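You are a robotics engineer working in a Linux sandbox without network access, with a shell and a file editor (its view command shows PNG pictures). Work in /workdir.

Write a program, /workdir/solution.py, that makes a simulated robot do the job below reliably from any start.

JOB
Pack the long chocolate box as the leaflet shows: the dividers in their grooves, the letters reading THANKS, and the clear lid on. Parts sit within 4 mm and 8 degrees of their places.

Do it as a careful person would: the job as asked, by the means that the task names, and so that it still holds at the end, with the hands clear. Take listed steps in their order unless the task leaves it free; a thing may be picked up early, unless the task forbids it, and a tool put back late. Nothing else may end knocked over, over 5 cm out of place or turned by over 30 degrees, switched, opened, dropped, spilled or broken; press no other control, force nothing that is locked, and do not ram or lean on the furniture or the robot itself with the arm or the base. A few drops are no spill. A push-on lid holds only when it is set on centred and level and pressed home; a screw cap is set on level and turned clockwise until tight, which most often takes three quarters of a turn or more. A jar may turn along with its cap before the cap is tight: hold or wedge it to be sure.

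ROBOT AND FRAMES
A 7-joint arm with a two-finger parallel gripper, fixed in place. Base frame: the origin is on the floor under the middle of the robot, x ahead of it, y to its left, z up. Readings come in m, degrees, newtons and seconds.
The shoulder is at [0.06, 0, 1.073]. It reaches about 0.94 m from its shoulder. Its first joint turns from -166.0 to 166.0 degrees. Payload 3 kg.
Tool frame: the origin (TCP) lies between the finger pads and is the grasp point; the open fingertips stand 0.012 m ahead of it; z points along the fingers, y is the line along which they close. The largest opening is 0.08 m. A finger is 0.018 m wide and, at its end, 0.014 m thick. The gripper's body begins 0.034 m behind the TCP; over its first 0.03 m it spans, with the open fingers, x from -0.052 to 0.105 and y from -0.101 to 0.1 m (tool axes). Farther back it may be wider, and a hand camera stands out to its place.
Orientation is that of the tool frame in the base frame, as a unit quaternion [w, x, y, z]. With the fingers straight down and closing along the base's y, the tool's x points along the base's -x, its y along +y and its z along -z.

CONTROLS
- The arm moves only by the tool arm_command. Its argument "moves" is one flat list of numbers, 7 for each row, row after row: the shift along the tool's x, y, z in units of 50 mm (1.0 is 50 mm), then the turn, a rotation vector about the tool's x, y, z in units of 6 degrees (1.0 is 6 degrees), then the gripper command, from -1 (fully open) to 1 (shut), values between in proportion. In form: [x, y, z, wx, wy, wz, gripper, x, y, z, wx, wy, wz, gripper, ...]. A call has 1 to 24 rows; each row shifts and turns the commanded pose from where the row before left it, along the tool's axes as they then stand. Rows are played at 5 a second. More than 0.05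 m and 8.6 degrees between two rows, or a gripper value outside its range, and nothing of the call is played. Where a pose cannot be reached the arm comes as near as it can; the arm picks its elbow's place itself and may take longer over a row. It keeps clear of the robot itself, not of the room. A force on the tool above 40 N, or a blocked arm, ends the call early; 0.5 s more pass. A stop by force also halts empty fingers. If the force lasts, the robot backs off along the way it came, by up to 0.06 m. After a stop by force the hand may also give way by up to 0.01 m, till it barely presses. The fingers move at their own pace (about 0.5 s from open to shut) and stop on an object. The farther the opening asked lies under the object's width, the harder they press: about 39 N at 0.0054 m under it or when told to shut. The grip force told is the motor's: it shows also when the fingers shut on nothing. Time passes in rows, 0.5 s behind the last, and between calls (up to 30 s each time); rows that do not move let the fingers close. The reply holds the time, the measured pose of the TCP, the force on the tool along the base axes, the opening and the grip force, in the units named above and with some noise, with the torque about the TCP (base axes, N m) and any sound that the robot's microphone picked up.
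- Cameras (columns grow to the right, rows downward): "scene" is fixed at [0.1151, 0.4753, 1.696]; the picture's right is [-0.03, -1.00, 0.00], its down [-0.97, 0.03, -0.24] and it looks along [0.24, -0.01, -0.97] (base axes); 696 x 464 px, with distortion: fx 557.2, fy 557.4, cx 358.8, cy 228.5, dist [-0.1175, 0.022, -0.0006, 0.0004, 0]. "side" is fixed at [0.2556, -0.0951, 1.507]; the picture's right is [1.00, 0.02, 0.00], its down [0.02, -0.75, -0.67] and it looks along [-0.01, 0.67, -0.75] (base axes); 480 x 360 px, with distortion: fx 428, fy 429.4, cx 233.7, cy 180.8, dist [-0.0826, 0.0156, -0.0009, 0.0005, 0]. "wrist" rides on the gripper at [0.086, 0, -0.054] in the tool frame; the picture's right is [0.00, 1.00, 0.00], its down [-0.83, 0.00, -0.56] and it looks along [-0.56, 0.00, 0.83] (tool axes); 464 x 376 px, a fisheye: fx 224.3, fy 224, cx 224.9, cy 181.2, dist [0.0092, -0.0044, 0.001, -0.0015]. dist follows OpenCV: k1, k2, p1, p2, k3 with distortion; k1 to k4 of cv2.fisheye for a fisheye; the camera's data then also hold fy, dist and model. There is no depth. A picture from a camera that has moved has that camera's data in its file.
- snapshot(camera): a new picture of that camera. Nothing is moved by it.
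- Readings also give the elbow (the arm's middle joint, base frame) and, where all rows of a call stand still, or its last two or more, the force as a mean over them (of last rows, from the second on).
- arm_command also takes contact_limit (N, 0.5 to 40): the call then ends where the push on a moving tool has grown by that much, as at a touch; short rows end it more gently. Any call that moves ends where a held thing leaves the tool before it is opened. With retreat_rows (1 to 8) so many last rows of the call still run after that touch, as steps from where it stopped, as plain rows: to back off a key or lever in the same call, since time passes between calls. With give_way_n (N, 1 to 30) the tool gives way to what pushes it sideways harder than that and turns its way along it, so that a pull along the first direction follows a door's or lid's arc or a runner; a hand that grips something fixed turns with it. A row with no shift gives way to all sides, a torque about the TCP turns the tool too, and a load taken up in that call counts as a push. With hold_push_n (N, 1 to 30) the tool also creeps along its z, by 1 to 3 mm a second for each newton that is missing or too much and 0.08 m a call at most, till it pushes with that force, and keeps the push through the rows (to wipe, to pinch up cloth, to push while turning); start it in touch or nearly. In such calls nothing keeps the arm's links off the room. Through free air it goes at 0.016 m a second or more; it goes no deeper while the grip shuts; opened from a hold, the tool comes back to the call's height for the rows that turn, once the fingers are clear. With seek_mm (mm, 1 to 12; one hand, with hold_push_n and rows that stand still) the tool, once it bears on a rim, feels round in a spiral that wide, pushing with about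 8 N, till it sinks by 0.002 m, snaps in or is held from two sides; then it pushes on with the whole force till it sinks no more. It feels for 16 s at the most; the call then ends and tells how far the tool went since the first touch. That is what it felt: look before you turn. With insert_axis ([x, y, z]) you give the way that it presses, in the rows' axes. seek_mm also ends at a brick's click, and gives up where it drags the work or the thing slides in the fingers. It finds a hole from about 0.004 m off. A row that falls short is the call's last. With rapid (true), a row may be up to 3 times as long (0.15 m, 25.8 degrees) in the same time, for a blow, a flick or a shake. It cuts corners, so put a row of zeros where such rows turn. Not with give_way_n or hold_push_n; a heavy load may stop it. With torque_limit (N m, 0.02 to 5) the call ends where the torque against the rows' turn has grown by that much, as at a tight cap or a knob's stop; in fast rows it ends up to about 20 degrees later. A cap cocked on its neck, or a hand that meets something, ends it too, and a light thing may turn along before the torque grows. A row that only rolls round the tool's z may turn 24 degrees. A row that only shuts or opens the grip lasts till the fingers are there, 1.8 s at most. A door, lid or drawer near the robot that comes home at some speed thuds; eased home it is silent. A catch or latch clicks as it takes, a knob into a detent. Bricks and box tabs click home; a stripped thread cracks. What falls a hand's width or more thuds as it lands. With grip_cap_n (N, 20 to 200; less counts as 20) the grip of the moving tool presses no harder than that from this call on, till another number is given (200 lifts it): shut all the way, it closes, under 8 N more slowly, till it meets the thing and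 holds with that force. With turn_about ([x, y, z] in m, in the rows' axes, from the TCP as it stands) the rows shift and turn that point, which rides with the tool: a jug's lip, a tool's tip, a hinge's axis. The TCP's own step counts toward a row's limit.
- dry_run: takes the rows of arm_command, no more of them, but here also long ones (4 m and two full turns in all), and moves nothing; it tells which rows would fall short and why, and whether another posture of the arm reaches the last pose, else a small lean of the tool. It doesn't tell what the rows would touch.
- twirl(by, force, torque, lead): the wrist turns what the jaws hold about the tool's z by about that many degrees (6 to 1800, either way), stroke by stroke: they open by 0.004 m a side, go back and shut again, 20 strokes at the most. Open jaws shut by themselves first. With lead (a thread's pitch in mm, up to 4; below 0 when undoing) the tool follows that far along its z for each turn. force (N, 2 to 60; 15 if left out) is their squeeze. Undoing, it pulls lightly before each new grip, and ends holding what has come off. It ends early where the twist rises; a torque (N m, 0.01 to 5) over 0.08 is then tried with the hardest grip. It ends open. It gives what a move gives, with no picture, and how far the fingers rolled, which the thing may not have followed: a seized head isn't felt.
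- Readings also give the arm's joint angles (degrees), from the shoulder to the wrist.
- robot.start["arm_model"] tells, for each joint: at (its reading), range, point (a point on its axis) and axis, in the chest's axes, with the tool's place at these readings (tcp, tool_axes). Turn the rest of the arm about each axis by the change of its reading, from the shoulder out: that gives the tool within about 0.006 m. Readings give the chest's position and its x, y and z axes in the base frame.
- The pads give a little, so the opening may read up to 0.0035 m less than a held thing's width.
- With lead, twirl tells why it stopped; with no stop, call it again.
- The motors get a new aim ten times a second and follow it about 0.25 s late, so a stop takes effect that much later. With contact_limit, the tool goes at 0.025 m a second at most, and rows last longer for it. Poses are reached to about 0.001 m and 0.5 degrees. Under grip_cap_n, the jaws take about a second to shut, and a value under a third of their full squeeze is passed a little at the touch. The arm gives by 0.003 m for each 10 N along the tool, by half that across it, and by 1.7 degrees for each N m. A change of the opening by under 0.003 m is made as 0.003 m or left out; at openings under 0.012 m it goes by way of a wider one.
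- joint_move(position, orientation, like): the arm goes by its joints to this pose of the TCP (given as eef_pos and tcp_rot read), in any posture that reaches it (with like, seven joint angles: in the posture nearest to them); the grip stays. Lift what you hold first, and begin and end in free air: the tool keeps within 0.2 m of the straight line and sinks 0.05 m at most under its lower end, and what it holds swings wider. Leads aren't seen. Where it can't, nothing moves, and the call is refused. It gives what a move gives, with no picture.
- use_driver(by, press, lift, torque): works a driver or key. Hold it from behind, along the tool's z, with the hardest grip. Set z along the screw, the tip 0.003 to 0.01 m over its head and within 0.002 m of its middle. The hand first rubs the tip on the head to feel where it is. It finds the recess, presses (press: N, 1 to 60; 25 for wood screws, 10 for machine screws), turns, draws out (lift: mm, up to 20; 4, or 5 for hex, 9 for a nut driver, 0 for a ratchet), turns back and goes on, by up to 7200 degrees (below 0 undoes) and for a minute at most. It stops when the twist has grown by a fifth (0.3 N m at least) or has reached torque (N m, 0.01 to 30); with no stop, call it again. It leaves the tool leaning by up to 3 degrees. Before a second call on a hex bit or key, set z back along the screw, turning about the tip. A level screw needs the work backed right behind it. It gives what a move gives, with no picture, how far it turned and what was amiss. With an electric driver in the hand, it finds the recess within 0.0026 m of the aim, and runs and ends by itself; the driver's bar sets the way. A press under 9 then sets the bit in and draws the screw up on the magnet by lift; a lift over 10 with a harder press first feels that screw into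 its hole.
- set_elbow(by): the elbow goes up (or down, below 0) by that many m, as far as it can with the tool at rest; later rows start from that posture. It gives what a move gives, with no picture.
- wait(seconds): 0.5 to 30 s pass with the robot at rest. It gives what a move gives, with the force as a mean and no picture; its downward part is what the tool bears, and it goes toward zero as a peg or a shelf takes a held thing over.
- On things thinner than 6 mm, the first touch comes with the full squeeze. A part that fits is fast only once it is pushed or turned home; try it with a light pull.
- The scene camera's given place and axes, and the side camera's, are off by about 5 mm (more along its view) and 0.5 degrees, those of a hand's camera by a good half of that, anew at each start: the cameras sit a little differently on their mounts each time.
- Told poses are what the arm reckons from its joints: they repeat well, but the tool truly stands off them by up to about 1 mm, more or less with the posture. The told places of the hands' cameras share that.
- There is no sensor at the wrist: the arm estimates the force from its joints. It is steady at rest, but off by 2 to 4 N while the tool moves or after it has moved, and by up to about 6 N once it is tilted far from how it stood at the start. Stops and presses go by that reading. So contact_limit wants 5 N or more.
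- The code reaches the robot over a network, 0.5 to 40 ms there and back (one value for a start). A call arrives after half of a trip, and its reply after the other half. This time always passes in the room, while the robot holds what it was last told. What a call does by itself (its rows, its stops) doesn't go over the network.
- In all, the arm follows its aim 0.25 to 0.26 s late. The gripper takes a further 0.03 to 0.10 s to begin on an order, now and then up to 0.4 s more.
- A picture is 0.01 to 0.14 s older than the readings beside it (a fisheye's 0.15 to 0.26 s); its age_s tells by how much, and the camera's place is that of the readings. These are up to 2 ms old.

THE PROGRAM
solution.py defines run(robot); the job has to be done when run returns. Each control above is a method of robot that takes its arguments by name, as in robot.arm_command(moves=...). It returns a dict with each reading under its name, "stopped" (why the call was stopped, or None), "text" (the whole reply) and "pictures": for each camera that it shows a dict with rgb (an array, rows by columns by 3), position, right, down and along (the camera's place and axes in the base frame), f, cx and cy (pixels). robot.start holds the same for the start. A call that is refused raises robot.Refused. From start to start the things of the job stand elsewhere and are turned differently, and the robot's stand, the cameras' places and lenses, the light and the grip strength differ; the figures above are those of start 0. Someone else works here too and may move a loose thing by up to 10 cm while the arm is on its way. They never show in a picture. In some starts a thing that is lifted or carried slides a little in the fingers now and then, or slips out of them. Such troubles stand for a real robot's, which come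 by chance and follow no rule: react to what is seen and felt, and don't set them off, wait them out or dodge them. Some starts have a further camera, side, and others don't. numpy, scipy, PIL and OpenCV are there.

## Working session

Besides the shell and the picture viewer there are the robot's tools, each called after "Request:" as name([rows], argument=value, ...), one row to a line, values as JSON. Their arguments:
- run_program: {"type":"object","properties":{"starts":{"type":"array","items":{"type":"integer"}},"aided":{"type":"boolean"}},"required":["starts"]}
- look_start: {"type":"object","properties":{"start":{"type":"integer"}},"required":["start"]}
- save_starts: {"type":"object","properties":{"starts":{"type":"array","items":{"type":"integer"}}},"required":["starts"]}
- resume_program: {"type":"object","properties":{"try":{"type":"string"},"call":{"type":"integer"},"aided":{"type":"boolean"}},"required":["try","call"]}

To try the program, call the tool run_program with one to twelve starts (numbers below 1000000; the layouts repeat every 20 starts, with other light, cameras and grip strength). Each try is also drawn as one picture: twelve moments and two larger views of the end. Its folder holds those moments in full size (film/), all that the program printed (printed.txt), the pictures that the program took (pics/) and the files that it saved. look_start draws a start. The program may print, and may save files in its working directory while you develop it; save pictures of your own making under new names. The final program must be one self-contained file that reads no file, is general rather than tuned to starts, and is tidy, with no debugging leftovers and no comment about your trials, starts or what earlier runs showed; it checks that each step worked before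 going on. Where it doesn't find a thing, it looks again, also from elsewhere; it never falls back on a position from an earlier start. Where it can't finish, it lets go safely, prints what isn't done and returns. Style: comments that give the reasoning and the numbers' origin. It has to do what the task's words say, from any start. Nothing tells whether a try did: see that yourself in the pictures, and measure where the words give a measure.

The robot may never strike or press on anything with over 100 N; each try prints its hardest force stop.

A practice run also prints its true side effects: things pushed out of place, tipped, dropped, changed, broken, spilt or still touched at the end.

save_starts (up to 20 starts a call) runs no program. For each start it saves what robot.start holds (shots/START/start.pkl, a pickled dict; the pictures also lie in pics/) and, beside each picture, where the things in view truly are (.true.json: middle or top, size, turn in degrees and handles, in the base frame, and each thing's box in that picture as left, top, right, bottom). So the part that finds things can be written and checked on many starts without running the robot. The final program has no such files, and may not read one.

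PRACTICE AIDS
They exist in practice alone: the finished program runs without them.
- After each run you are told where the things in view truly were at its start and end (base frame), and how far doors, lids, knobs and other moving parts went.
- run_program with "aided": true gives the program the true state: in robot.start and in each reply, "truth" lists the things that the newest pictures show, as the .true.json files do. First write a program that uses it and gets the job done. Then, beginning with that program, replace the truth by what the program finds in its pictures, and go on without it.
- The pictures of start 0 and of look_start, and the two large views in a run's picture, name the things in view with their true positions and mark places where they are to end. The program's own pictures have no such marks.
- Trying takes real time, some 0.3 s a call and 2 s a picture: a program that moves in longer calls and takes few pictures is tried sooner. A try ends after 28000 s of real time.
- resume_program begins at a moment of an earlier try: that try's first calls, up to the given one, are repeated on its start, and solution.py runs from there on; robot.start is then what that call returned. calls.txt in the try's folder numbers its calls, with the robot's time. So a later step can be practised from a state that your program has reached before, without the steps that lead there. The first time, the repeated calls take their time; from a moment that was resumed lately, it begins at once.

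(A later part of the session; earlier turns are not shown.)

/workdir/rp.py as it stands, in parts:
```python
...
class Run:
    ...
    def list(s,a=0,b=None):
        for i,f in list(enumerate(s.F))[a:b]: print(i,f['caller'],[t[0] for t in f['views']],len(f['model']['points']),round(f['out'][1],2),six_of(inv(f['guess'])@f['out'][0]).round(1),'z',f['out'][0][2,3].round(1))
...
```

Request:
run_program(starts=[4,7])

```text
start 4: the program crashed; ended at 239 s after 210 calls; force stops 0; side effects: ch h is still touched; picture: runs/011_start4/film.png
truly, at the start (base frame, m): long chocolate box middle [0.419, 0.15, 0.729], turned -42.0 degrees; card divider middle [0.391, 0.324, 0.743], turned -92.0 degrees; card divider middle [0.427, 0.323, 0.743], turned -92.0 degrees; card divider middle [0.463, 0.322, 0.743], turned -92.0 degrees; card divider middle [0.499, 0.32, 0.743], turned -92.0 degrees; card divider middle [0.535, 0.319, 0.743], turned -92.0 degrees; pink letter chocolate middle [0.522, -0.034, 0.732], turned -86.0 degrees; yellow letter chocolate middle [0.396, -0.227, 0.737], turned 162.0 degrees; green letter chocolate middle [0.33, -0.177, 0.732], turned -90.0 degrees; blue letter chocolate middle [0.595, -0.068, 0.732], turned 64.0 degrees; orange letter chocolate middle [0.409, 0.013, 0.732], turned 148.0 degrees; purple letter chocolate middle [0.446, -0.111, 0.74], turned -152.0 degrees; clear chocolate box lid middle [0.589, 0.09, 0.736], turned -90.0 degrees; divider rack middle [0.463, 0.322, 0.729], turned -92.0 degrees
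truly, at the end (base frame, m): long chocolate box middle [0.428, 0.155, 0.729], turned -41.0 degrees; card divider middle [0.374, 0.201, 0.737], turned -131.0 degrees; card divider middle [0.401, 0.178, 0.737], turned -131.0 degrees; card divider middle [0.428, 0.155, 0.737], turned -131.0 degrees; card divider middle [0.455, 0.131, 0.737], turned -131.0 degrees; card divider middle [0.481, 0.109, 0.737], turned -131.0 degrees; pink letter chocolate middle [0.362, 0.212, 0.736], turned -40.0 degrees; yellow letter chocolate middle [0.391, 0.186, 0.791], turned -41.0 degrees; green letter chocolate middle [0.33, -0.177, 0.732], turned -90.0 degrees; blue letter chocolate middle [0.595, -0.068, 0.732], turned 64.0 degrees; orange letter chocolate middle [0.409, 0.013, 0.732], turned 148.0 degrees; purple letter chocolate middle [0.446, -0.111, 0.74], turned -152.0 degrees; clear chocolate box lid middle [0.589, 0.09, 0.736], turned -90.0 degrees; divider rack middle [0.463, 0.322, 0.729], turned -91.0 degrees; setting board middle [0.465, -0.145, 0.724], turned -90.0 degrees; chocolate leaflet middle [0.745, 0.056, 0.853], turned -92.0 degrees
truly, parts that move: top small-parts cabinet drawer slides from 0 (shut) to 315 (open) mm: 0 at the start, 0 to 0 on the way, 0 at the end
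place_letter H : the H did not go into its cell
place_letter H : the H did not go into its cell
place_letter H : the H did not go into its cell
place_letter H : the H did not go into its cell
Traceback (most recent call last):
  File "solution.py", line 1510, in run
    try: _run(_R(robot))
         ~~~~^^^^^^^^^^^
  File "solution.py", line 1476, in run
    Packer(robot).pack()
    ~~~~~~~~~~~~~~~~~~^^
  File "solution.py", line 1471, in pack
    self.attempt(self.place_letter, letter)
    ~~~~~~~~~~~~^^^^^^^^^^^^^^^^^^^^^^^^^^^
  File "solution.py", line 1461, in attempt
    raise Trouble('gave up')
<run_path>.Trouble: gave up

start 7: the program crashed; ended at 140 s after 115 calls; force stops 0; side effects: none; picture: runs/011_start7/film.png
truly, at the start (base frame, m): long chocolate box middle [0.354, 0.545, 0.729], turned -58.0 degrees; card divider middle [0.182, 0.682, 0.743], turned -58.0 degrees; card divider middle [0.213, 0.701, 0.743], turned -58.0 degrees; card divider middle [0.243, 0.72, 0.743], turned -58.0 degrees; card divider middle [0.274, 0.739, 0.743], turned -58.0 degrees; card divider middle [0.304, 0.759, 0.743], turned -58.0 degrees; pink letter chocolate middle [0.225, 0.43, 0.732], turned -144.0 degrees; yellow letter chocolate middle [0.535, 0.49, 0.732], turned 102.0 degrees; green letter chocolate middle [0.338, 0.428, 0.732], turned -175.0 degrees; blue letter chocolate middle [0.528, 0.334, 0.74], turned -166.0 degrees; orange letter chocolate middle [0.219, 0.518, 0.732], turned 149.0 degrees; purple letter chocolate middle [0.301, 0.385, 0.732], turned 110.0 degrees; clear chocolate box lid middle [0.434, 0.622, 0.736], turned -44.0 degrees; setting board middle [0.469, 0.323, 0.724], turned -40.0 degrees; divider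 rack middle [0.243, 0.72, 0.729], turned -58.0 degrees
truly, at the end (base frame, m): long chocolate box middle [0.359, 0.545, 0.729], turned -58.0 degrees; card divider middle [0.321, 0.605, 0.737], turned -147.0 degrees; card divider middle [0.34, 0.575, 0.737], turned -147.0 degrees; card divider middle [0.359, 0.545, 0.737], turned -148.0 degrees; card divider middle [0.378, 0.515, 0.737], turned -147.0 degrees; card divider middle [0.302, 0.759, 0.743], turned -57.0 degrees; pink letter chocolate middle [0.225, 0.43, 0.732], turned -144.0 degrees; yellow letter chocolate middle [0.535, 0.49, 0.732], turned 102.0 degrees; green letter chocolate middle [0.338, 0.428, 0.732], turned -175.0 degrees; blue letter chocolate middle [0.528, 0.334, 0.74], turned -166.0 degrees; orange letter chocolate middle [0.219, 0.518, 0.732], turned 149.0 degrees; purple letter chocolate middle [0.301, 0.385, 0.732], turned 110.0 degrees; clear chocolate box lid middle [0.434, 0.622, 0.736], turned -44.0 degrees; setting board middle [0.469, 0.323, 0.724], turned -40.0 degrees; chocolate leaflet middle [0.548, 0.721, 0.853], turned -45.0 degrees; divider rack middle [0.241, 0.72, 0.729], turned -57.0 degrees
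place_divider 0 : the fingers did not get the divider
place_divider 4 : no divider is in reach
place_divider 4 : no divider is in reach
place_divider 4 : no divider is in reach
place_divider 4 : no divider is in reach
Traceback (most recent call last):
  File "solution.py", line 1510, in run
    try: _run(_R(robot))
         ~~~~^^^^^^^^^^^
  File "solution.py", line 1476, in run
    Packer(robot).pack()
    ~~~~~~~~~~~~~~~~~~^^
  File "solution.py", line 1469, in pack
    self.attempt(self.place_divider, index)
    ~~~~~~~~~~~~^^^^^^^^^^^^^^^^^^^^^^^^^^^
  File "solution.py", line 1461, in attempt
    raise Trouble('gave up')
<run_path>.Trouble: gave up
```

```bash
cd /workdir; cat > t.py <<'E'
from rp import *
r=Run('011_start4'); r.list(6)
E
python t.py | cut -c1-150; grep -n -A1 "place_divider/close_in\|place_divider rows" runs/011_start4/trace.txt | grep miss | tr -d '\n' | sed 's/[0-9]*-  *miss//g' | cut -c1-1500; echo; tail -32 runs/011_start4/trace.txt | cut -c1-170 | head -16; grep -n "pick" runs/011_start7/trace.txt | head -8 | cut -c1-170
```

```text
6 place_divider/fetch_divider/refit [8] 152 0.87 [ 4.9 -1.7  0.7 -0.  -0.   0.2] z -0.6
7 attempt/place_divider/refit [9] 396 0.62 [ 0.   0.4 -0.4 -0.2  0.   0.2] z -0.1
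8 attempt/place_divider/check_grip [9] 26 1.0 [-1.2  0.3  0.2 -0.  -0.7  0. ] z 64.4
9 attempt/place_divider/refit [10] 396 0.78 [ 0.9  0.2 -0.4  0.5  0.4 -0.5] z -0.4
10 pack/attempt/place_divider [10] 52 0.62 [-0.4  0.8 -0.5  2.3  2.5  0.9] z 16.1
11 place_divider/fetch_divider/refit [11] 152 1.0 [ 0.4  0.   0.1  0.  -0.   0. ] z -0.5
12 attempt/place_divider/refit [12] 396 0.76 [-0.2 -0.1  0.1 -0.   0.2  0.1] z -0.3
13 attempt/place_divider/check_grip [12] 26 0.81 [-0.5  0.3 -0.1 -0.   0.1  0. ] z 64.1
14 attempt/place_divider/refit [13] 396 0.89 [ 0.3  0.5  0.8  0.5  0.2 -0.3] z 0.5
15 pack/attempt/place_divider [13] 52 0.62 [-0.2  0.8 -0.2  3.1  0.8  0.7] z 17.3
16 place_divider/fetch_divider/refit [14] 152 1.0 [ 0.4  0.3 -0.1 -0.  -0.   1. ] z -0.6
17 attempt/place_divider/refit [15] 396 0.8 [-0.2 -1.  -0.5 -0.2  0.3  0.1] z -0.1
18 attempt/place_divider/check_grip [15] 26 1.0 [-1.4  0.3  0.1 -0.  -0.7  0. ] z 64.6
19 attempt/place_divider/refit [16] 396 0.86 [ 0.6  0.2 -0.   0.2  0.2  0.3] z -0.1
20 pack/attempt/place_divider [16] 52 0.58 [-0.2 -0.6 -0.7 -1.6 -0.7  0.2] z 16.2
21 place_divider/fetch_divider/refit [17] 152 1.0 [ 0.   0.2  0.   0.  -0.1  0.1] z -0.6
22 attempt/place_divider/refit [18] 396 0.79 [ 0.3 -0.4 -0.2 -0.2  0.3  0.1] z -0.3
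23 attempt/place_divider/check_grip [18] 26 1.0 [-1.5  0.3  0.4 -0.  -0.7  0. ] z 64.7
24 attempt/place_divider/refit [19] 396 0.84 [-0.3  0.   0.6  0.2  0.3  0.6] z 0.3
25 pack/attempt/place_divider [19] 52 0.58 [-0.7  0.1 -0.9  1.8  2.1  1. ] z 16.4
26 place_divider/fetch_divider/refit [20] 152 1.0 [-0.1 -0.5  0.5  0.2 -0.   0.1] z -0.1
27 attempt/place_divider/refit [21] 396 0.77 [ 0.   0.  -0.1 -0.2  0.3  0.1] z 0.2
28 attempt/place_divider/check_grip [21] 26 1.0 [-1.4  0.3 -0.  -0.  -1.   0. ] z 64.8
29 attempt/place_divider/refit [22] 396 0.87 [ 0.9 -0.6  0.5  0.2  0.   0.5] z 0.7
30 pack/attempt/place_divider [22] 52 0.62 [-0.3  0.2 -0.9 -0.3  1.   1.1] z 16.7
31 fetch_letter/measure_letter/letter_pose [23, 24] 149 0.81 [-0.2  0.  -0.6 -0.9  1.2 -0.4] z 11.0
32 place_letter/fetch_letter/take_letter [25] 149 0.81 [ 0.8  0.   0.4  0.   0.4 -0.6] z 12.9
33 attempt/place_letter/refit [26] 396 0.98 [-1.5  0.9 -0.5 -0.1 -0.3 -0.1] z 0.2
34 attempt/place_letter/check_grip [26] 149 0.82 [-3.1  0.7 -3.7  0.  -1.4  0.4] z 57.9
35 attempt/place_letter/refit [27] 396 0.93 [ 2.3 -0.2  0.4  0.   0.   0.1] z 0.6
36 pack/attempt/place_letter [27] 37 1.0 [ 2.   0.3 -0.3  0.1  0.2  0.1] z 16.8
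37 fetch_letter/measure_letter/letter_pose [28, 29] 112 0.65 [ 0.1  0.9 -0.2 -0.8  0.6 -0.6] z 16.2
38 fetch_letter/measure_letter/letter_pose [28, 29, 30] 112 0.59 [ 0.1  1.5  0.9 -9.7 -0.9  1.1] z 16.5
39 fetch_letter/measure_letter/letter_pose [28, 29, 30, 31] 112 0.56 [-0.2  2.1 -1.3  1.8 -1.8 -1. ] z 17.4
40 fetch_letter/measure_letter/letter_pose [28, 29, 30, 31, 32] 170 0.85 [ 0.2  0.3  0.2  3.5 -0.4  0.8] z 14.7
41 place_letter/fetch_letter/take_letter [33] 170 0.89 [0.4 0.8 0.4 0.2 0.3 0.4] z 16.7
42 attempt/place_letter/refit [34] 396 0.97 [ 0.   0.7 -1.  -0.2 -0.1  0.2] z -0.4
43 attempt/place_letter/check_grip [34] 170 0.81 [-3.5  0.3 -3.6  0.   0.2  0.2] z 55.4
44 attempt/place_letter/refit [35] 396 0.97 [-0.  -0.6  1.5 -0.   0.1 -0.2] z 1.0
45 attempt/place_letter/check_grip [35] 170 0.83 [-0.8  0.1 -0.5  0.  -1.6  0.3] z 56.9
46 attempt/place_letter/refit [36] 396 1.0 [ 0.1  0.   0.  -0.  -0.1 -0. ] z 1.0
47 attempt/place_letter/check_grip [36] 170 0.85 [-0.2  0.1 -0.1  0.  -0.3  0.4] z 57.0
48 attempt/place_letter/refit [37] 396 0.95 [-0.4 -0.  -0.4  0.  -0.2  0.1] z 0.6
49 attempt/place_letter/check_grip [37] 170 0.85 [-0.  -0.  -0.   0.   0.   0.2] z 56.0
 [ 0.8  0.1 -0.1 -0.1 -0.2 -0.2] [0.1 0.4 0.5 0.  0.3 0.2] [-0.3 -0.1 -0.6 -0.1 -0.2 -0.2] [-0.   1.2  0.1 -0.2  0.1 -0.1] [-0.  -0.5  0.2  0.1 -0.1  0.1] [ 0.5  0.2 -0.3  0.1 -0.1  0.1] [-0.1 -0.6 -0.3  0.2  0.1 -0. ] [-0.7  0.5  0.2  0.1  0.1 -0.1] [ 0.6  0.3  0.2 -0.   0.2  0.5] [ 0.3 -0.9 -0.  -0.2  0.3  0.2] [-0.   0.2 -0.6  0.3  0.   0.4] [-0.2  0.4  0.8  0.4 -0.1 -0.1] [-0.5 -0.4  0.3  0.1  0.2 -0. ] [-0.2 -0.2 -0.7 -0.1 -0.2 -0.2] [ 0.   0.2  0.4  0.1  0.2 -0. ]

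193 pic35 arm_command place_letter/move rows=12 t=222.9 p=[0.3918, 0.187, 0.7765] f=[0.4, 0.8, 2.8] w=0.0292 stopped in row 6: the force on the tool changed by as much as
      miss [  0.2  -0.8 -19.5   0.3   0.3   0.2]
194 pic35 arm_command place_letter/lift/move rows=3 t=224.0 p=[0.3911, 0.1866, 0.8062] f=[-0.7, 0.7, 0.5] w=0.0292   
      miss [-0.3  0.8  0.3  0.   0.   0. ]
195 pic35 dry_run place_letter/look_over/look_from/way_to/accepts rows=1 t=None p=None f=None w=None   
196 pic35 arm_command place_letter/look_over/look_from/move rows=3 t=225.2 p=[0.3528, 0.2194, 0.7956] f=[-0.5, 1.0, 1.4] w=0.0292   
      miss [-0.1  0.3 -0.6  0.  -0.2 -0.2]
197 pic36 snapshot place_letter/look_over/look_from rows=0 t=None p=None f=None w=None   
198 pic36 arm_command place_letter/move rows=3 t=226.5 p=[0.3906, 0.1866, 0.7946] f=[0.7, 0.8, 0.2] w=0.0292   
      miss [-0.4  0.2  0.4  0.1  0.1  0.2]
199 pic36 arm_command place_letter/close_in/move rows=2 t=227.4 p=[0.3916, 0.1863, 0.7934] f=[0.5, 0.9, 0.8] w=0.0292   
      miss [ 0.5 -0.3 -0.4 -0.1 -0.4  0. ]
200 pic36 arm_command place_letter/close_in/move rows=2 t=228.3 p=[0.3903, 0.1866, 0.7869] f=[0.7, 1.2, 0.7] w=0.0292   
      miss [-0.7  0.4  0.2  0.1  0.1  0. ]
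201 pic36 arm_command place_letter/move rows=11 t=230.0 p=[0.3913, 0.1864, 0.7767] f=[-0.1, 1.0, 2.7] w=0.0292 stopped in row 6: the force on the tool changed by as much 
      miss [ -0.4  -0.1 -19.7   0.1   0.1   0. ]
36:27 pic8 arm_command place_divider/fetch_divider/pick/move rows=4 t=35.6 p=[0.1808, 0.6842, 0.7729] f=[1.9, 1.0, 0.0] w=0.0141   
38:28 pic8 arm_command place_divider/fetch_divider/pick/move rows=6 t=37.4 p=[0.1802, 0.6844, 0.7494] f=[0.2, 0.0, -0.8] w=0.0141   
40:29 pic8 arm_command place_divider/fetch_divider/pick/set_opening rows=2 t=39.0 p=[0.1794, 0.6848, 0.7495] f=[0.7, 0.9, -1.3] w=0.0061   
41:30 pic8 arm_command place_divider/fetch_divider/pick/set_opening rows=2 t=39.9 p=[0.1803, 0.6842, 0.7493] f=[0.2, 0.8, -0.4] w=0.0141   
42:31 pic8 arm_command place_divider/fetch_divider/pick/move rows=3 t=41.0 p=[0.1796, 0.6852, 0.7953] f=[0.7, 0.0, -1.3] w=0.0141   
49:36 pic9 arm_command place_divider/fetch_divider/pick/move rows=4 t=44.6 p=[0.181, 0.6825, 0.7765] f=[0.8, 0.4, 0.1] w=0.0141   
51:37 pic9 arm_command place_divider/fetch_divider/pick/move rows=6 t=46.3 p=[0.1812, 0.6827, 0.7543] f=[1.5, 0.6, -0.8] w=0.0141   
53:38 pic9 arm_command place_divider/fetch_divider/pick/set_opening rows=2 t=48.1 p=[0.1813, 0.6827, 0.7544] f=[1.8, 0.0, -1.0] w=0.0015   
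```

```bash
cd /workdir && ls && wc -l src/*.py && cat src/a_geometry.py src/b_vision.py
```

```text
build.py
c1.py
cal0.npy
dev
ed.py
lib_dev.py
m1.py
m2.py
main.py
meas.py
pics
rp.py
runs
shots
show.py
solution.py
src
start0
t.py
t2.py
t_let.py
t_survey.py
tour2.pkl
v
  133 src/a_geometry.py
  240 src/b_vision.py
  106 src/c_parts.py
  155 src/d_survey.py
  131 src/e_letters.py
  163 src/f_arm.py
  548 src/g_job.py
 1476 total
"""Pack the chocolate box: five dividers, the letters THANKS, the clear lid.

Everything is measured with the wrist camera. A survey from above finds the parts by colour; close
up, models of their edges are fitted to the pictures. The box is measured again from right above
each place, in the same picture as the held part, so that the arm's own errors cancel.

Lengths are mm and angles degrees. Poses are 4 x 4 matrices in the base frame, with z counted from
the table top. The parts' sizes were measured on close pictures of them.
"""
import copy
from functools import lru_cache

import cv2
import numpy as np
from scipy import ndimage
from scipy.optimize import least_squares
from scipy.spatial.transform import Rotation

# ---------------------------------------------------------------------------------------- poses

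TABLE_HEIGHT = 720.0    # nominal; every close fit measures the height of its part again
SHOULDER = np.array([60.0, 0.0, 1073.0 - TABLE_HEIGHT])


def pose(position=(0, 0, 0), axes=np.eye(3)):
    matrix = np.eye(4)
    matrix[:3, :3], matrix[:3, 3] = axes, position
    return matrix


def shift(x=0.0, y=0.0, z=0.0):
    return pose((x, y, z))


def turn(x=0.0, y=0.0, z=0.0):
    """The turn by a rotation vector."""
    return pose(axes=cv2.Rodrigues(np.radians([x, y, z]))[0])


def step(six):
    """The pose of a shift and a rotation vector, given as six numbers."""
    return shift(*six[:3]) @ turn(*six[3:])


def six_of(matrix):
    return np.r_[matrix[:3, 3], Rotation.from_matrix(matrix[:3, :3]).as_rotvec(degrees=True)]


def inv(matrix):
    return pose(-matrix[:3, 3] @ matrix[:3, :3], matrix[:3, :3].T)


def apply(matrix, points):
    return np.asarray(points, float) @ matrix[:3, :3].T + matrix[:3, 3]


def flat(x, y, heading, z=0.0):
    """The pose of something that stands level."""
    return shift(x, y, z) @ turn(z=heading)


def heading_of(matrix):
    return np.degrees(np.arctan2(matrix[1, 0], matrix[0, 0]))


def tilt_of(matrix):
    return np.degrees(np.arccos(np.clip(matrix[2, 2], -1, 1)))


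def levelled(matrix):
    return flat(matrix[0, 3], matrix[1, 3], heading_of(matrix), matrix[2, 3])


def raised(matrix, height):
    return shift(z=height) @ matrix


def wrap(angle):
    return (angle + 180) % 360 - 180


def distance(a, b):
    return np.linalg.norm(a[:3, 3] - b[:3, 3])


def azimuth(point):
    """The direction of a point as seen from the shoulder."""
    return np.degrees(np.arctan2(point[1] - SHOULDER[1], point[0] - SHOULDER[0]))


DOWN = turn(x=180)      # turns a level frame into that of a tool that points down, same x


class Block:
    """A cuboid, given by two corners in a frame: an obstacle, or something that hides the view."""

    def __init__(self, low, high, frame=np.eye(4)):
        low, high = np.minimum(low, high), np.maximum(low, high)
        self.frame = frame @ shift(*(low + high) / 2)
        self.half = (high - low) / 2

    def moved(self, matrix):
        return Block(-self.half, self.half, matrix @ self.frame)

    def grown(self, margin):
        return Block(-self.half - margin, self.half + margin, self.frame)

    def gap(self, points):
        """The distance of each point from the block, below 0 inside."""
        out = np.abs(apply(inv(self.frame), points)) - self.half
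        return np.linalg.norm(np.maximum(out, 0), axis=-1) + np.minimum(out.max(-1), 0)

    def hides(self, points, eye):
        """Which points are hidden from the eye; those on the visible surface are not."""
        local = inv(self.frame)
        start = apply(local, points)
        ray = apply(local, eye) - start
        ray[np.abs(ray) < 1e-9] = 1e-9
        a, b = (0.4 - self.half - start) / ray, (self.half - 0.4 - start) / ray
        enter, leave = np.minimum(a, b).max(-1), np.maximum(a, b).min(-1)
        return (leave > np.maximum(enter, 0)) & (enter < 1)

    def surface(self, spacing):
        """Points all over the block's faces."""
        lines = [np.linspace(-h, h, int(np.ceil(2 * h / spacing)) + 1) for h in self.half]
        points = np.stack(np.meshgrid(*lines), -1).reshape(-1, 3)
        return apply(self.frame, points[(np.abs(points) > self.half - 1e-6).any(1)])


def centred(x, y, bottom, top, frame=np.eye(4)):
    """A block of half sizes x and y around the z axis."""
    return Block((-x, -y, bottom), (x, y, top), frame)


# ------------------------------------------------------------------------------------- pictures

# The wrist camera in the tool frame, as told; the true mount is a few mm off (see calibrate).
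MOUNT = pose((85.6, -0.4, -52.9), np.array([[0, 1, 0], [-0.8268, 0, -0.5625], [-0.5625, 0, 0.8268]]).T)

# Colours as (log red/green, log blue/green), once the picture is balanced so that the table top
# has TABLE_RGB. Shadows and exposure leave such ratios alone.
TABLE_RGB = np.array([95.0, 115.0, 145.0])
HUES = dict(table=(-0.19, 0.23), white=(-0.02, 0.03), gold=(0.18, -0.88), wood=(0.24, -0.35),
            plum=(0.45, 0.3), ribbon=(0.55, 0.75), T=(0.4, 0.21), H=(0.09, -0.68),
            A=(-0.3, -0.36), N=(-0.33, 0.32), K=(0.42, -0.46), S=(0.19, 0.42))
# Mixes of red, green and blue that bring out the edges between the parts' colours.
MIXES = dict(light=(0.33, 0.34, 0.33), blue=(0, 0, 1), green=(0, 1, 0), yellow=(0.4, 0.4, -0.8),
             gold=(0, 0.65, -1), warm=(0.6, 0, -0.6), violet=(0.5, -1, 0.5))


def hand_blocks(opening):
    """The fingers and the hand's body in the tool frame."""
    blocks = [Block((-28, -102, -100), (28, 102, -34))]
    for side in (1, -1):
        pad = opening / 2
        blocks += [Block((-9.5, side * pad, -8), (9.5, side * (pad + 14), 12)),
                   Block((-10.5, side * (pad + 3), -20), (10.5, side * (pad + 21), -8)),
                   Block((-11.5, side * (pad + 8), -34), (11.5, side * (pad + 28), -20))]
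    return blocks


class View:
    """A picture of the wrist camera, with the tool's pose at that moment."""

    def __init__(self, picture, opening, mount, gain):
        axes = np.column_stack([picture[name] for name in ('right', 'down', 'along')])
        told = pose(np.multiply(picture['position'], 1000) - (0, 0, TABLE_HEIGHT),
                    Rotation.from_matrix(axes).as_matrix())
        self.tool = told @ inv(MOUNT)
        self.mount = mount
        self.picture = picture
        self.hand = [block.moved(self.tool) for block in hand_blocks(opening)]
        self.balance(gain)

    def without_hand(self):
        """The same picture, for something that shows between the fingers."""
        other = copy.copy(self)
        other.hand = []
        return other

    def balance(self, gain):
        self.rgb = (self.picture['rgb'] * gain).astype(np.float32)
        logs = np.log(cv2.GaussianBlur(self.rgb, (0, 0), 0.7) + 4)
        self.hue = logs[..., [0, 2]] - logs[..., [1]]
        self.channels = {}

    @property
    def camera(self):
        return self.tool @ self.mount

    def project(self, points, camera=None):
        """Pixels of points, by the fisheye model."""
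        local = apply(inv(self.camera if camera is None else camera), points)
        off_axis = np.hypot(local[..., 0], local[..., 1]) + 1e-9
        angle = np.arctan2(off_axis, local[..., 2])
        lens = self.picture
        scale = angle * np.polyval([*lens['dist'][::-1], 1], angle ** 2) / off_axis
        return local[..., :2] * scale[..., None] * (lens['f'], lens['fy']) + (lens['cx'], lens['cy'])

    def sees(self, points, blocks=()):
        """Which points are in the picture, and hidden neither by the hand nor by the blocks."""
        pixels = self.project(points)
        size = np.array(self.rgb.shape[1::-1])
        seen = ((pixels > 4) & (pixels < size - 5)).all(-1)
        seen &= np.linalg.norm(pixels - size / 2, axis=-1) < 225      # the lens's round field
        for block in [*self.hand, *blocks]:
            seen[seen] = ~block.hides(points[seen], self.camera[:3, 3])
        return seen

    def channel(self, name):
        """A grey picture: a mix of the colours, or for a letter how far (in percent) the hue has
        gone from that of the table or board towards the letter's."""
        if name not in self.channels:
            if name in MIXES:
                image = self.rgb @ np.float32(MIXES[name])
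            else:
                ways = [np.subtract(HUES[name], HUES[ground]) for ground in ('table', 'white')]
                offset = self.hue - HUES[name]
                image = 100 + 100 * np.min([offset @ way / (way @ way) for way in ways], 0)
                aside = np.min([np.abs(offset @ (way[1], -way[0])) / np.linalg.norm(way) for way in ways], 0)
                image = np.clip(image, -20, 110) * (1 - ramp(aside, 0.14, 0.3))
            self.channels[name] = image.astype(np.float32)
        return self.channels[name]


def ramp(values, low, high):
    return np.clip((values - low) / (high - low), 0, 1)


def sample(image, pixels):
    """The image's values at a two-dimensional array of pixels."""
    return cv2.remap(image, pixels.astype(np.float32), None, cv2.INTER_LINEAR,
                     borderMode=cv2.BORDER_REPLICATE)


# --------------------------------------------------------------------------------- edge fitting

class Model:
    """A part's visible edges as sample points, and the blocks that it is made of."""

    def __init__(self, edges, blocks=()):
        """An edge is (from, to, samples, the direction in which the channel grows, channel). One
        that shows only as part of the outline adds the normals of its two faces."""
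        rows = [(np.add(a, np.subtract(b, a) * (i + 0.5) / count), np.subtract(b, a), rising, name,
                 faces or np.zeros((2, 3)))
                for a, b, count, rising, name, *faces in edges for i in range(count)]
        self.points, self.along, self.rising, self.names, self.faces = map(np.array, zip(*rows))
        self.along = self.along / np.linalg.norm(self.along, axis=1, keepdims=True)
        self.blocks = list(blocks)

    def at(self, where):
        return [block.moved(where) for block in self.blocks]


def outline(x, y, z, channel, sign, counts):
    """The four edges of a level rectangle; the channel grows outward for sign 1."""
    edges = []
    for s in (1, -1):
        edges += [((2 - x, s * y, z), (x - 2, s * y, z), counts[0], (0, s * sign, 0), channel),
                  ((s * x, 2 - y, z), (s * x, y - 2, z), counts[1], (s * sign, 0, 0), channel)]
    return edges


SIGNS = np.array([(x, y, z) for x in (1, -1) for y in (1, -1) for z in (1, -1)])


def body_edges(half, inset, counts, channel, middle=(0, 0, 0)):
    """The twelve edges of a cuboid, each used where it forms the outline. Seen aslant, a rounded
    edge's outline lies inside the sharp corner: by `inset`."""
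    edges, unit = [], np.eye(3)
    for i, j, k in ((0, 1, 2), (1, 2, 0), (2, 0, 1)):
        for s, t in SIGNS[:4, 1:]:
            corner = (s * unit[i] + t * unit[j]) * np.subtract(half, inset) + middle
            length = 0.85 * unit[k] * half
            edges.append((corner - length, corner + length, counts[k], -s * unit[i] - t * unit[j], channel,
                          s * unit[i], t * unit[j]))
    return edges


PROFILE_STEP = 0.25     # px between the samples across an edge


def edge_profiles(model, view, where, blocks, reach):
    """For the model's visible points: their indices, pixels, image normals, and the slope of the
    picture along each normal, out to `reach` pixels either way."""
    points = apply(where, model.points)
    beside = apply(where, model.points + 0.8 * model.rising)
    blocks = [*blocks, *model.at(where)]
    pixels = view.project(points)
    along = view.project(apply(where, model.points + 0.1 * model.along)) - pixels
    along /= np.linalg.norm(along, axis=1, keepdims=True) + 1e-12
    normals = along[:, ::-1] * (-1, 1)
    rise = ((view.project(beside) - pixels) * normals).sum(1)
    normals *= np.sign(rise)[:, None]
    facing = np.einsum('nfk,nk->nf', model.faces, apply(inv(where), view.camera[:3, 3]) - model.points)
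    shows = np.where(model.faces.any((1, 2)), facing.prod(1) < 0, view.sees(beside, blocks))
    index = np.flatnonzero(shows & view.sees(points, blocks) & (np.abs(rise) > 0.1))
    offsets = np.arange(-reach - 1, reach + 1.01, PROFILE_STEP)
    values = np.zeros((len(index), len(offsets)))
    for name in set(model.names[index]):
        mine = model.names[index] == name
        i = index[mine]
        across = pixels[i, None] + normals[i, None] * offsets[:, None]
        for aside in (-0.7, 0, 0.7):
            values[mine] += sample(view.channel(name), across + aside * along[i, None]) / 3
    slopes = ndimage.gaussian_filter1d(values, 2.4, axis=1, order=1, mode='nearest') / PROFILE_STEP
    return index, pixels[index], normals[index], slopes[:, 4:-4]


def best_draw(slopes, jacobian, sigma, reach):
    """Of many random changes of the pose, the one that lays most points on edges."""
    strength = ndimage.gaussian_filter1d(np.clip(slopes / 12, -0.3, 1), reach / 2.5, axis=1, mode='constant')
    random, best = np.random.default_rng(0), np.zeros(len(sigma))
    for spread in (1, 0.4, 0.15):
        draws = best + random.normal(size=(1000, len(sigma))) * sigma * spread
        draws[0] = best
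        columns = np.clip((draws @ jacobian.T + reach) / PROFILE_STEP + 0.5, 0, slopes.shape[1] - 1)
        scores = strength[np.arange(len(slopes)), columns.astype(int)].mean(1)
        best = draws[np.argmax(scores - 0.002 * ((draws / sigma) ** 2).sum(1))]
    return best


def nearest_edges(slopes, reach):
    """The offset of the strongest near edge in each profile, and whether there is one."""
    offsets = np.arange(slopes.shape[1]) * PROFILE_STEP - reach
    left, middle, right = slopes[:, :-2], slopes[:, 1:-1], slopes[:, 2:]
    peaks = (middle >= left) & (middle > right) & (middle > 3)
    merit = np.where(peaks, middle * np.exp(-(offsets[1:-1] / reach) ** 2), 0)
    at = np.arange(len(slopes)), merit.argmax(1)
    vertex = (left[at] - right[at]) / np.minimum(2 * (left[at] - 2 * middle[at] + right[at]), -1e-9)
    return offsets[1:-1][at[1]] + PROFILE_STEP * np.clip(vertex, -1, 1), peaks.any(1)


def fit(model, views, guess, sigma, blocks=(), reach=8, mount_sigma=None):
    """Move a model from its guessed pose until its edges lie on those of the pictures.

    sigma tells how far off the guess may be, along and about the model's axes; with mount_sigma
    the camera's mount is fitted as well. Returns the pose and the share of the visible edges that
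    were found where the model has them.
    """
    sigma = np.r_[sigma, mount_sigma or []].astype(float) + 1e-3
    mount, x, share = views[0].mount, np.zeros(len(sigma)), 0.0
    for stage, reach in enumerate((reach, 3, 2, 1.5, 1.5)):
        slopes, jacobian = [], []
        for view in views:
            index, pixels, normals, profile = edge_profiles(model, view, guess @ step(x[:6]), blocks, reach)
            columns = []
            for nudged in x + 0.01 * np.eye(len(x)):
                camera = view.tool @ mount @ step(nudged[6:]) if mount_sigma else None
                moved = view.project(apply(guess @ step(nudged[:6]), model.points[index]), camera)
                columns.append(((moved - pixels) * normals).sum(1) / 0.01)
            slopes.append(profile)
            jacobian.append(np.array(columns).T)
        slopes, jacobian = np.vstack(slopes), np.vstack(jacobian)
        if len(slopes) < 6:
            return guess, 0.0
        if stage == 0:
            x = best_draw(slopes, jacobian, sigma, reach)
        else:
            offsets, found = nearest_edges(slopes, reach)
            change = np.zeros(len(x))
            for _ in range(6):      # least squares with Cauchy weights; an edge is good to 0.5 px
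                misses = offsets - jacobian @ change
                weights = found / (1 + (3 * misses / reach) ** 2) / 0.5 ** 2
                change = np.linalg.solve(jacobian.T * weights @ jacobian + np.diag(sigma ** -2),
                                         jacobian.T @ (weights * offsets) - x / sigma ** 2)
            x = x + change
            share = np.mean(found & (np.abs(misses) < 0.9))
        if mount_sigma:
            for view in views:
                view.mount = mount @ step(x[6:])
    return guess @ step(x[:6]), share
```

```bash
cd /workdir && cat src/c_parts.py src/d_survey.py
```

```text
# ---------------------------------------------------------------------------------------- parts

WORD = 'THANKS'
PITCH = 35.5            # from groove to groove
FLOOR, RIM = 4.0, 18.0  # the box's floor and the top of its walls, over the table
CARD = np.array([19.0, 1.0, 13.0])          # half sizes
LETTER = np.array([15.0, 15.0, 12.5])
LID = np.array([111.0, 25.0, 16.0])


def box_model():
    """A gold base, plum walls, and cream liners with the grooves between them. x is the long way."""
    edges = (outline(108, 22, RIM, 'green', 1, (20, 8)) + outline(108, 22, FLOOR, 'yellow', 1, (20, 8))
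             + body_edges((115.5, 29.5, 2), 0.2, (24, 10, 0), 'yellow', (0, 0, 2)))
    blocks = [centred(115.5, 29.5, 0, FLOOR)]
    for s in (1, -1):
        blocks += [Block((-108, s * 16.5, FLOOR), (108, s * 22, RIM)),
                   Block((s * 105.5, -22, FLOOR), (s * 108, 22, RIM))]
        edges.append(((s * 105.5, -14, FLOOR), (s * 105.5, 14, FLOOR), 6, (-s, 0, 0), 'yellow'))
        for cell in range(6):
            a, b = (cell - 3) * PITCH + 2, (cell - 2) * PITCH - 2
            edges += [((a + 2, s * 19.5, RIM), (b - 2, s * 19.5, RIM), 4, (0, -s, 0), 'light'),
                      ((a + 2, s * 16.5, RIM), (b - 2, s * 16.5, RIM), 4, (0, s, 0), 'blue')]
            if cell > 0:
                edges += [((x, s * 17.2, RIM), (x, s * 18.8, RIM), 2, (way, 0, 0), 'blue')
                          for x, way in ((a, 1), (a - 4, -1))]
    return Model(edges, blocks)


def rack_model():
    """A wooden plate with five slot frames, 36 mm apart along y."""
    edges = body_edges((30, 90, 5), 0.3, (14, 24, 0), 'warm', (0, 0, 5))
    return Model(edges, [centred(30, 90, 0, 10)] + [centred(21.2, 2.8, 10, 18, shift(y=36 * i))
                                                    for i in range(-2, 3)])


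def lid_model():
    """Of the clear lid only two gold lines on its top and the ribbon round its middle show."""
    x, y, z = LID
    edges = []
    for s in (1, -1):
        for t in (1, -1):
            edges += [((t * 8, s * y, z), (t * (x - 3), s * y, z), 12, (0, -s, 0), 'yellow'),
                      ((t * 8, s * (y - 3), z), (t * (x - 3), s * (y - 3), z), 12, (0, s, 0), 'yellow'),
                      ((t * (x - 1), s * (y - 1.8), z), (t * (x - 1), s * (y - 1.2), z), 2, (-t, 0, 0), 'yellow'),
                      ((t * 4, s * y, 3 - z), (t * 4, s * y, z - 5), 4, (-t, 0, 0), 'violet')]
        edges += [((s * 4, 4 - y, z), (s * 4, y - 4, z), 8, (-s, 0, 0), 'violet'),
                  ((-3, s * y, -z), (3, s * y, -z), 3, (0, 0, 1), 'violet')]
    return Model(edges)


def held_card_model():
    """A held divider is seen edge on, as a strip from its near lower to its far upper corner."""
    x, y, z = CARD
    edges = [((x, -0.3, -z), (x, 0.3, -z), 5, (0, 0, 1), 'gold'), ((-x, -0.3, z), (-x, 0.3, z), 5, (1, 0, 0), 'gold')]
    return Model(edges + [((x, s * y, 4 - z), (x, s * y, z - 2), 8, (0, -s, 0), 'yellow') for s in (1, -1)])


def card_model():
    """The part of a standing divider that rises over the box's walls or the rack's slots."""
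    return Model([edge for edge in body_edges((19, 1, 6), 0, (12, 2, 6), 'gold', (0, 0, 7)) if edge[-1][2] >= 0
                  and edge[-2][2] >= 0])


LEAN = turn(x=-27)      # the leaflet leans back from its foot, which lies along x


def leaflet_model():
    corner = [apply(LEAN, [(s * 210, 0, 3), (s * 210, 0, 290)]) for s in (1, -1)]
    edges = [((-205, 0, 0), (205, 0, 0), 40, LEAN[:3, 2], 'light'),
             (*corner[0], 25, (-1, 0, 0), 'light'), (*corner[1], 25, (1, 0, 0), 'light')]
    return Model(edges, [Block((-210, 0, 0), (210, 3, 297), LEAN), Block((-210, 60, 0), (210, 195, 100))])


def s_curve():
    half = [(5.8, 6.6), (2.8, 8.9), (0, 9.3), (-4.2, 8.3), (-6.5, 4.7), (-4.7, 1.5), (0, 0)]
    return [half, [(-x, -y) for x, y in half]]


# The piped letters as strokes, 2.3 mm wide; x is the reader's right, y is up.
STROKES = dict(T=[[(-7, 9), (7, 9)], [(0, 9), (0, -9.5)]],
               H=[[(-7.1, 9), (-7.1, -9)], [(7.1, 9), (7.1, -9)], [(-7.1, 0), (7.1, 0)]],
               A=[[(-7.2, -9.3), (0, 8.7), (7.2, -9.3)], [(-4.5, -3.3), (4.5, -3.3)]],
               N=[[(-7.1, -9), (-7.1, 9), (7.1, -9), (7.1, 9)]],
               K=[[(-6.2, 9), (-6.2, -9)], [(-6, -1), (6.6, 9)], [(-1.8, 1.2), (7.2, -9.3)]],
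               S=s_curve())
TWO_WAY = 'HNS'         # these read the same when turned half round


def segments_of(letter):
    return [(np.array(a), np.array(b)) for line in STROKES[letter] for a, b in zip(line, line[1:])]


def stroke_distance(letter, points):
    """How far points of the top face are from the middle of the nearest stroke."""
    gaps = []
    for a, b in segments_of(letter):
        share = np.clip((points - a) @ (b - a) / ((b - a) @ (b - a)), 0, 1)
        gaps.append(np.linalg.norm(points - a - share[..., None] * (b - a), axis=-1))
    return np.min(gaps, 0)


BOX, RACK, LID_MODEL, LEAFLET = box_model(), rack_model(), lid_model(), leaflet_model()
CARD_MODEL, HELD_CARD = card_model(), held_card_model()


# --------------------------------------------------------------------------------------- survey

def table_gain(view, centre):
    """Gains for red, green and blue that give the table top its usual colour. The table is the
    commonest colour around the middle of the work."""
    grid = np.mgrid[-250:250:5, -250:250:5, 0:1].reshape(3, 100, 100).transpose(1, 2, 0) + (*centre, 0)
    pixels, seen = view.project(grid), view.sees(grid)
    colours, hues = sample(view.rgb, pixels)[seen], sample(view.hue, pixels)[seen]
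    bluish = hues[:, 1] - hues[:, 0] > np.percentile(hues[:, 1] - hues[:, 0], 80) - 0.08
    return TABLE_RGB / np.median(colours[bluish], 0)


def likeness(view, name, width):
    """How like the named colour each pixel is, from 0 to 1."""
    return np.exp(-0.5 * ((view.hue - np.float32(HUES[name])) ** 2).sum(-1) / width ** 2)


def whiteness(view):
    return ramp(likeness(view, 'white', 0.12), 0.1, 0.5) * ramp(view.channel('light'), 100, 140)


def tableness(view):
    return ramp(likeness(view, 'table', 0.08), 0.2, 0.6) * ramp(view.channel('light'), 30, 50)


def gold_lines(view):
    yellow = view.channel('yellow')
    return ramp(cv2.GaussianBlur(yellow, (0, 0), 0.7) - cv2.medianBlur(yellow, 5), 2, 12)


def letter_colour(view, letter):
    """How surely a pixel is the letter's. Its glossy sides take on much of the table's colour."""
    least = 55 if letter == 'N' else 40
    return ramp(view.channel(letter), least - 10, least + 10) * ramp(view.channel('light'), 30, 45)


class Chart:
    """The table seen from straight above, put together from several views."""
    CELL, REACH = 2.5, 600

    def __init__(self, views, centre):
        self.views, self.origin = views, np.subtract(centre, self.REACH)
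        line = np.arange(0, 2 * self.REACH, self.CELL)
        self.xy = np.stack(np.meshgrid(line, line), -1) + self.origin
        self.blocks, self.lookups = [], {}

    def hide(self, blocks):
        self.blocks, self.lookups = self.blocks + blocks, {}

    def lookup(self, view, height):
        """The pixel and the weight of each cell, worked out on a coarser grid."""
        size = self.xy.shape[:2]
        coarse = cv2.resize(self.xy, None, fx=0.25, fy=0.25, interpolation=cv2.INTER_AREA)
        points = np.dstack([coarse, np.full(coarse.shape[:2], height)])
        seen = view.sees(points, self.blocks + [block.grown(4) for block in view.hand])
        # Things far out in a picture are small and seen from the side: they count less.
        weight = seen * (300 / np.linalg.norm(points - view.camera[:3, 3], axis=-1)) ** 4
        return cv2.resize(view.project(points), size), cv2.resize(weight, size)

    def layer(self, measure, height):
        """A measure of the pictures at that height, as a mean of the views that see the spot."""
        if height not in self.lookups:
            self.lookups[height] = [self.lookup(view, height) for view in self.views]
        total = sum(sample(measure(view).astype(np.float32), pixels) * weight
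                    for view, (pixels, weight) in zip(self.views, self.lookups[height]))
        return (total / (sum(weight for _, weight in self.lookups[height]) + 1e-3)).astype(np.float32)

    def covered(self, where, x, y):
        """The cells under a rectangle of half sizes x and y."""
        return (np.abs((self.xy - where[:2, 3]) @ levelled(where)[:2, :2]) < (x, y)).all(-1)

    def peaks(self, score, count, apart):
        """The cells and scores of the best places, each some mm from the better ones."""
        score, found = score.copy(), []
        for _ in range(count):
            cell = np.unravel_index(score.argmax(), score.shape)
            found.append((cell, score[cell]))
            score[np.linalg.norm(self.xy - self.xy[cell], axis=-1) < apart] = -np.inf
        return found

    def match(self, probes, span, count=3):
        """The level poses that suit a template best. A probe is (layer, weight, rectangles); the
        layer's mean over the rectangles (x0, x1, y0, y1) goes into the score with that weight."""
        size = len(self.xy)
        best, angles = np.full((size, size), -np.inf), np.zeros((size, size))
        for angle in np.arange(0, span, 3.0):
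            matrix = cv2.getRotationMatrix2D((size / 2, size / 2), angle, 1)
            score = np.zeros((size, size), np.float32)
            for layer, weight, rectangles in probes:
                turned = cv2.warpAffine(layer, matrix, (size, size))
                for rectangle in rectangles:
                    x0, x1, y0, y1 = np.round(np.divide(rectangle, self.CELL)).astype(int)
                    mean = cv2.blur(turned, (x1 - x0 + 1, y1 - y0 + 1), anchor=(0, 0))
                    score += weight / len(rectangles) * np.roll(mean, (-y0, -x0), (0, 1))
            score = cv2.warpAffine(score, matrix, (size, size), flags=cv2.WARP_INVERSE_MAP)
            angles[score > best] = angle
            best = np.maximum(best, score)
        return [flat(*self.xy[cell], angles[cell]) for cell, _ in self.peaks(best, count, 25)]

    def find(self, model, probes, least, span=180, height=0.0):
        """The best match whose edges then fit the pictures too, or None."""
        for guess in self.match(probes, span):
            where, share = fit(model, self.views, guess @ shift(z=height), (5, 5, 2, 0, 0, 2), self.blocks, 6)
            if share > least:
                return where
        return None


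def block_probes(layer, x, y):
    """A template: the layer is high on a rectangle, and low along its sides and ends."""
    return [(layer, 1, [(-x, x, -y, y)]),
            (layer, -0.5, [(-x, x, y + 5, y + 12), (-x, x, -y - 12, -y - 5)]),
            (layer, -0.5, [(x + 5, x + 12, -y, y), (-x - 12, -x - 5, -y, y)])]


def find_leaflet(chart):
    white, table = chart.layer(whiteness, 0), chart.layer(tableness, 0)
    return chart.find(LEAFLET, [(white, 1.5, [(-205, 205, 5, 30)]), (table, 0.5, [(-205, 205, -20, -5)]),
                                (white, -1, [(-205, 205, -20, -5)]),
                                (white, -0.7, [(218, 240, 0, 20), (-240, -218, 0, 20)])], 0.75, 360)


def find_box(chart, taken):
    solid = chart.layer(lambda view: 1 - np.maximum(tableness(view), whiteness(view)), 10)
    gold = chart.layer(lambda view: ramp(-view.hue[..., 1], 0.35, 0.7), 10)
    return chart.find(BOX, block_probes(solid * ~taken, 115, 29) + block_probes(0.5 * gold, 115, 29), 0.42)


def find_rack(chart, taken):
    warm = chart.layer(lambda view: ramp(view.hue[..., 0] - view.hue[..., 1], 0.1, 0.4), 10)
    return chart.find(RACK, block_probes(warm * ~taken, 30, 90), 0.55)


def find_lid(chart, taken):
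    lines = chart.layer(gold_lines, 32) * ~taken
    ribbon = chart.layer(lambda view: ramp(view.channel('violet'), 20, 50), 32)
    return chart.find(LID_MODEL, [(lines, 1, [(-108, 108, 22, 25), (-108, 108, -25, -22)]),
                                  (lines, -1, [(-108, 108, -15, 15)]), (ribbon, 0.3, [(-3, 3, -22, 22)])],
                      0.4, height=LID[2])


def bare_table(chart):
    """The cells where the table top shows: blue patches larger than any tile of the floor."""
    labels, _ = ndimage.label(ndimage.binary_opening(chart.layer(tableness, 0) > 0.6, np.ones((3, 3))))
    return (labels > 0) & (np.bincount(labels.ravel())[labels] * chart.CELL ** 2 > 80 ** 2)


def find_letter(chart, letter, allowed):
    """Likely places of a letter, the best first: letter-sized patches of its colour."""
    colour = chart.layer(lambda view: letter_colour(view, letter), 22)
    inner, outer = cv2.blur(colour, (11, 11)), cv2.blur(colour, (27, 27))
    score = (inner - 1.5 * outer) * allowed
    return [chart.xy[cell] for cell, value in chart.peaks(score, 3, 40) if value > 0.15]
```

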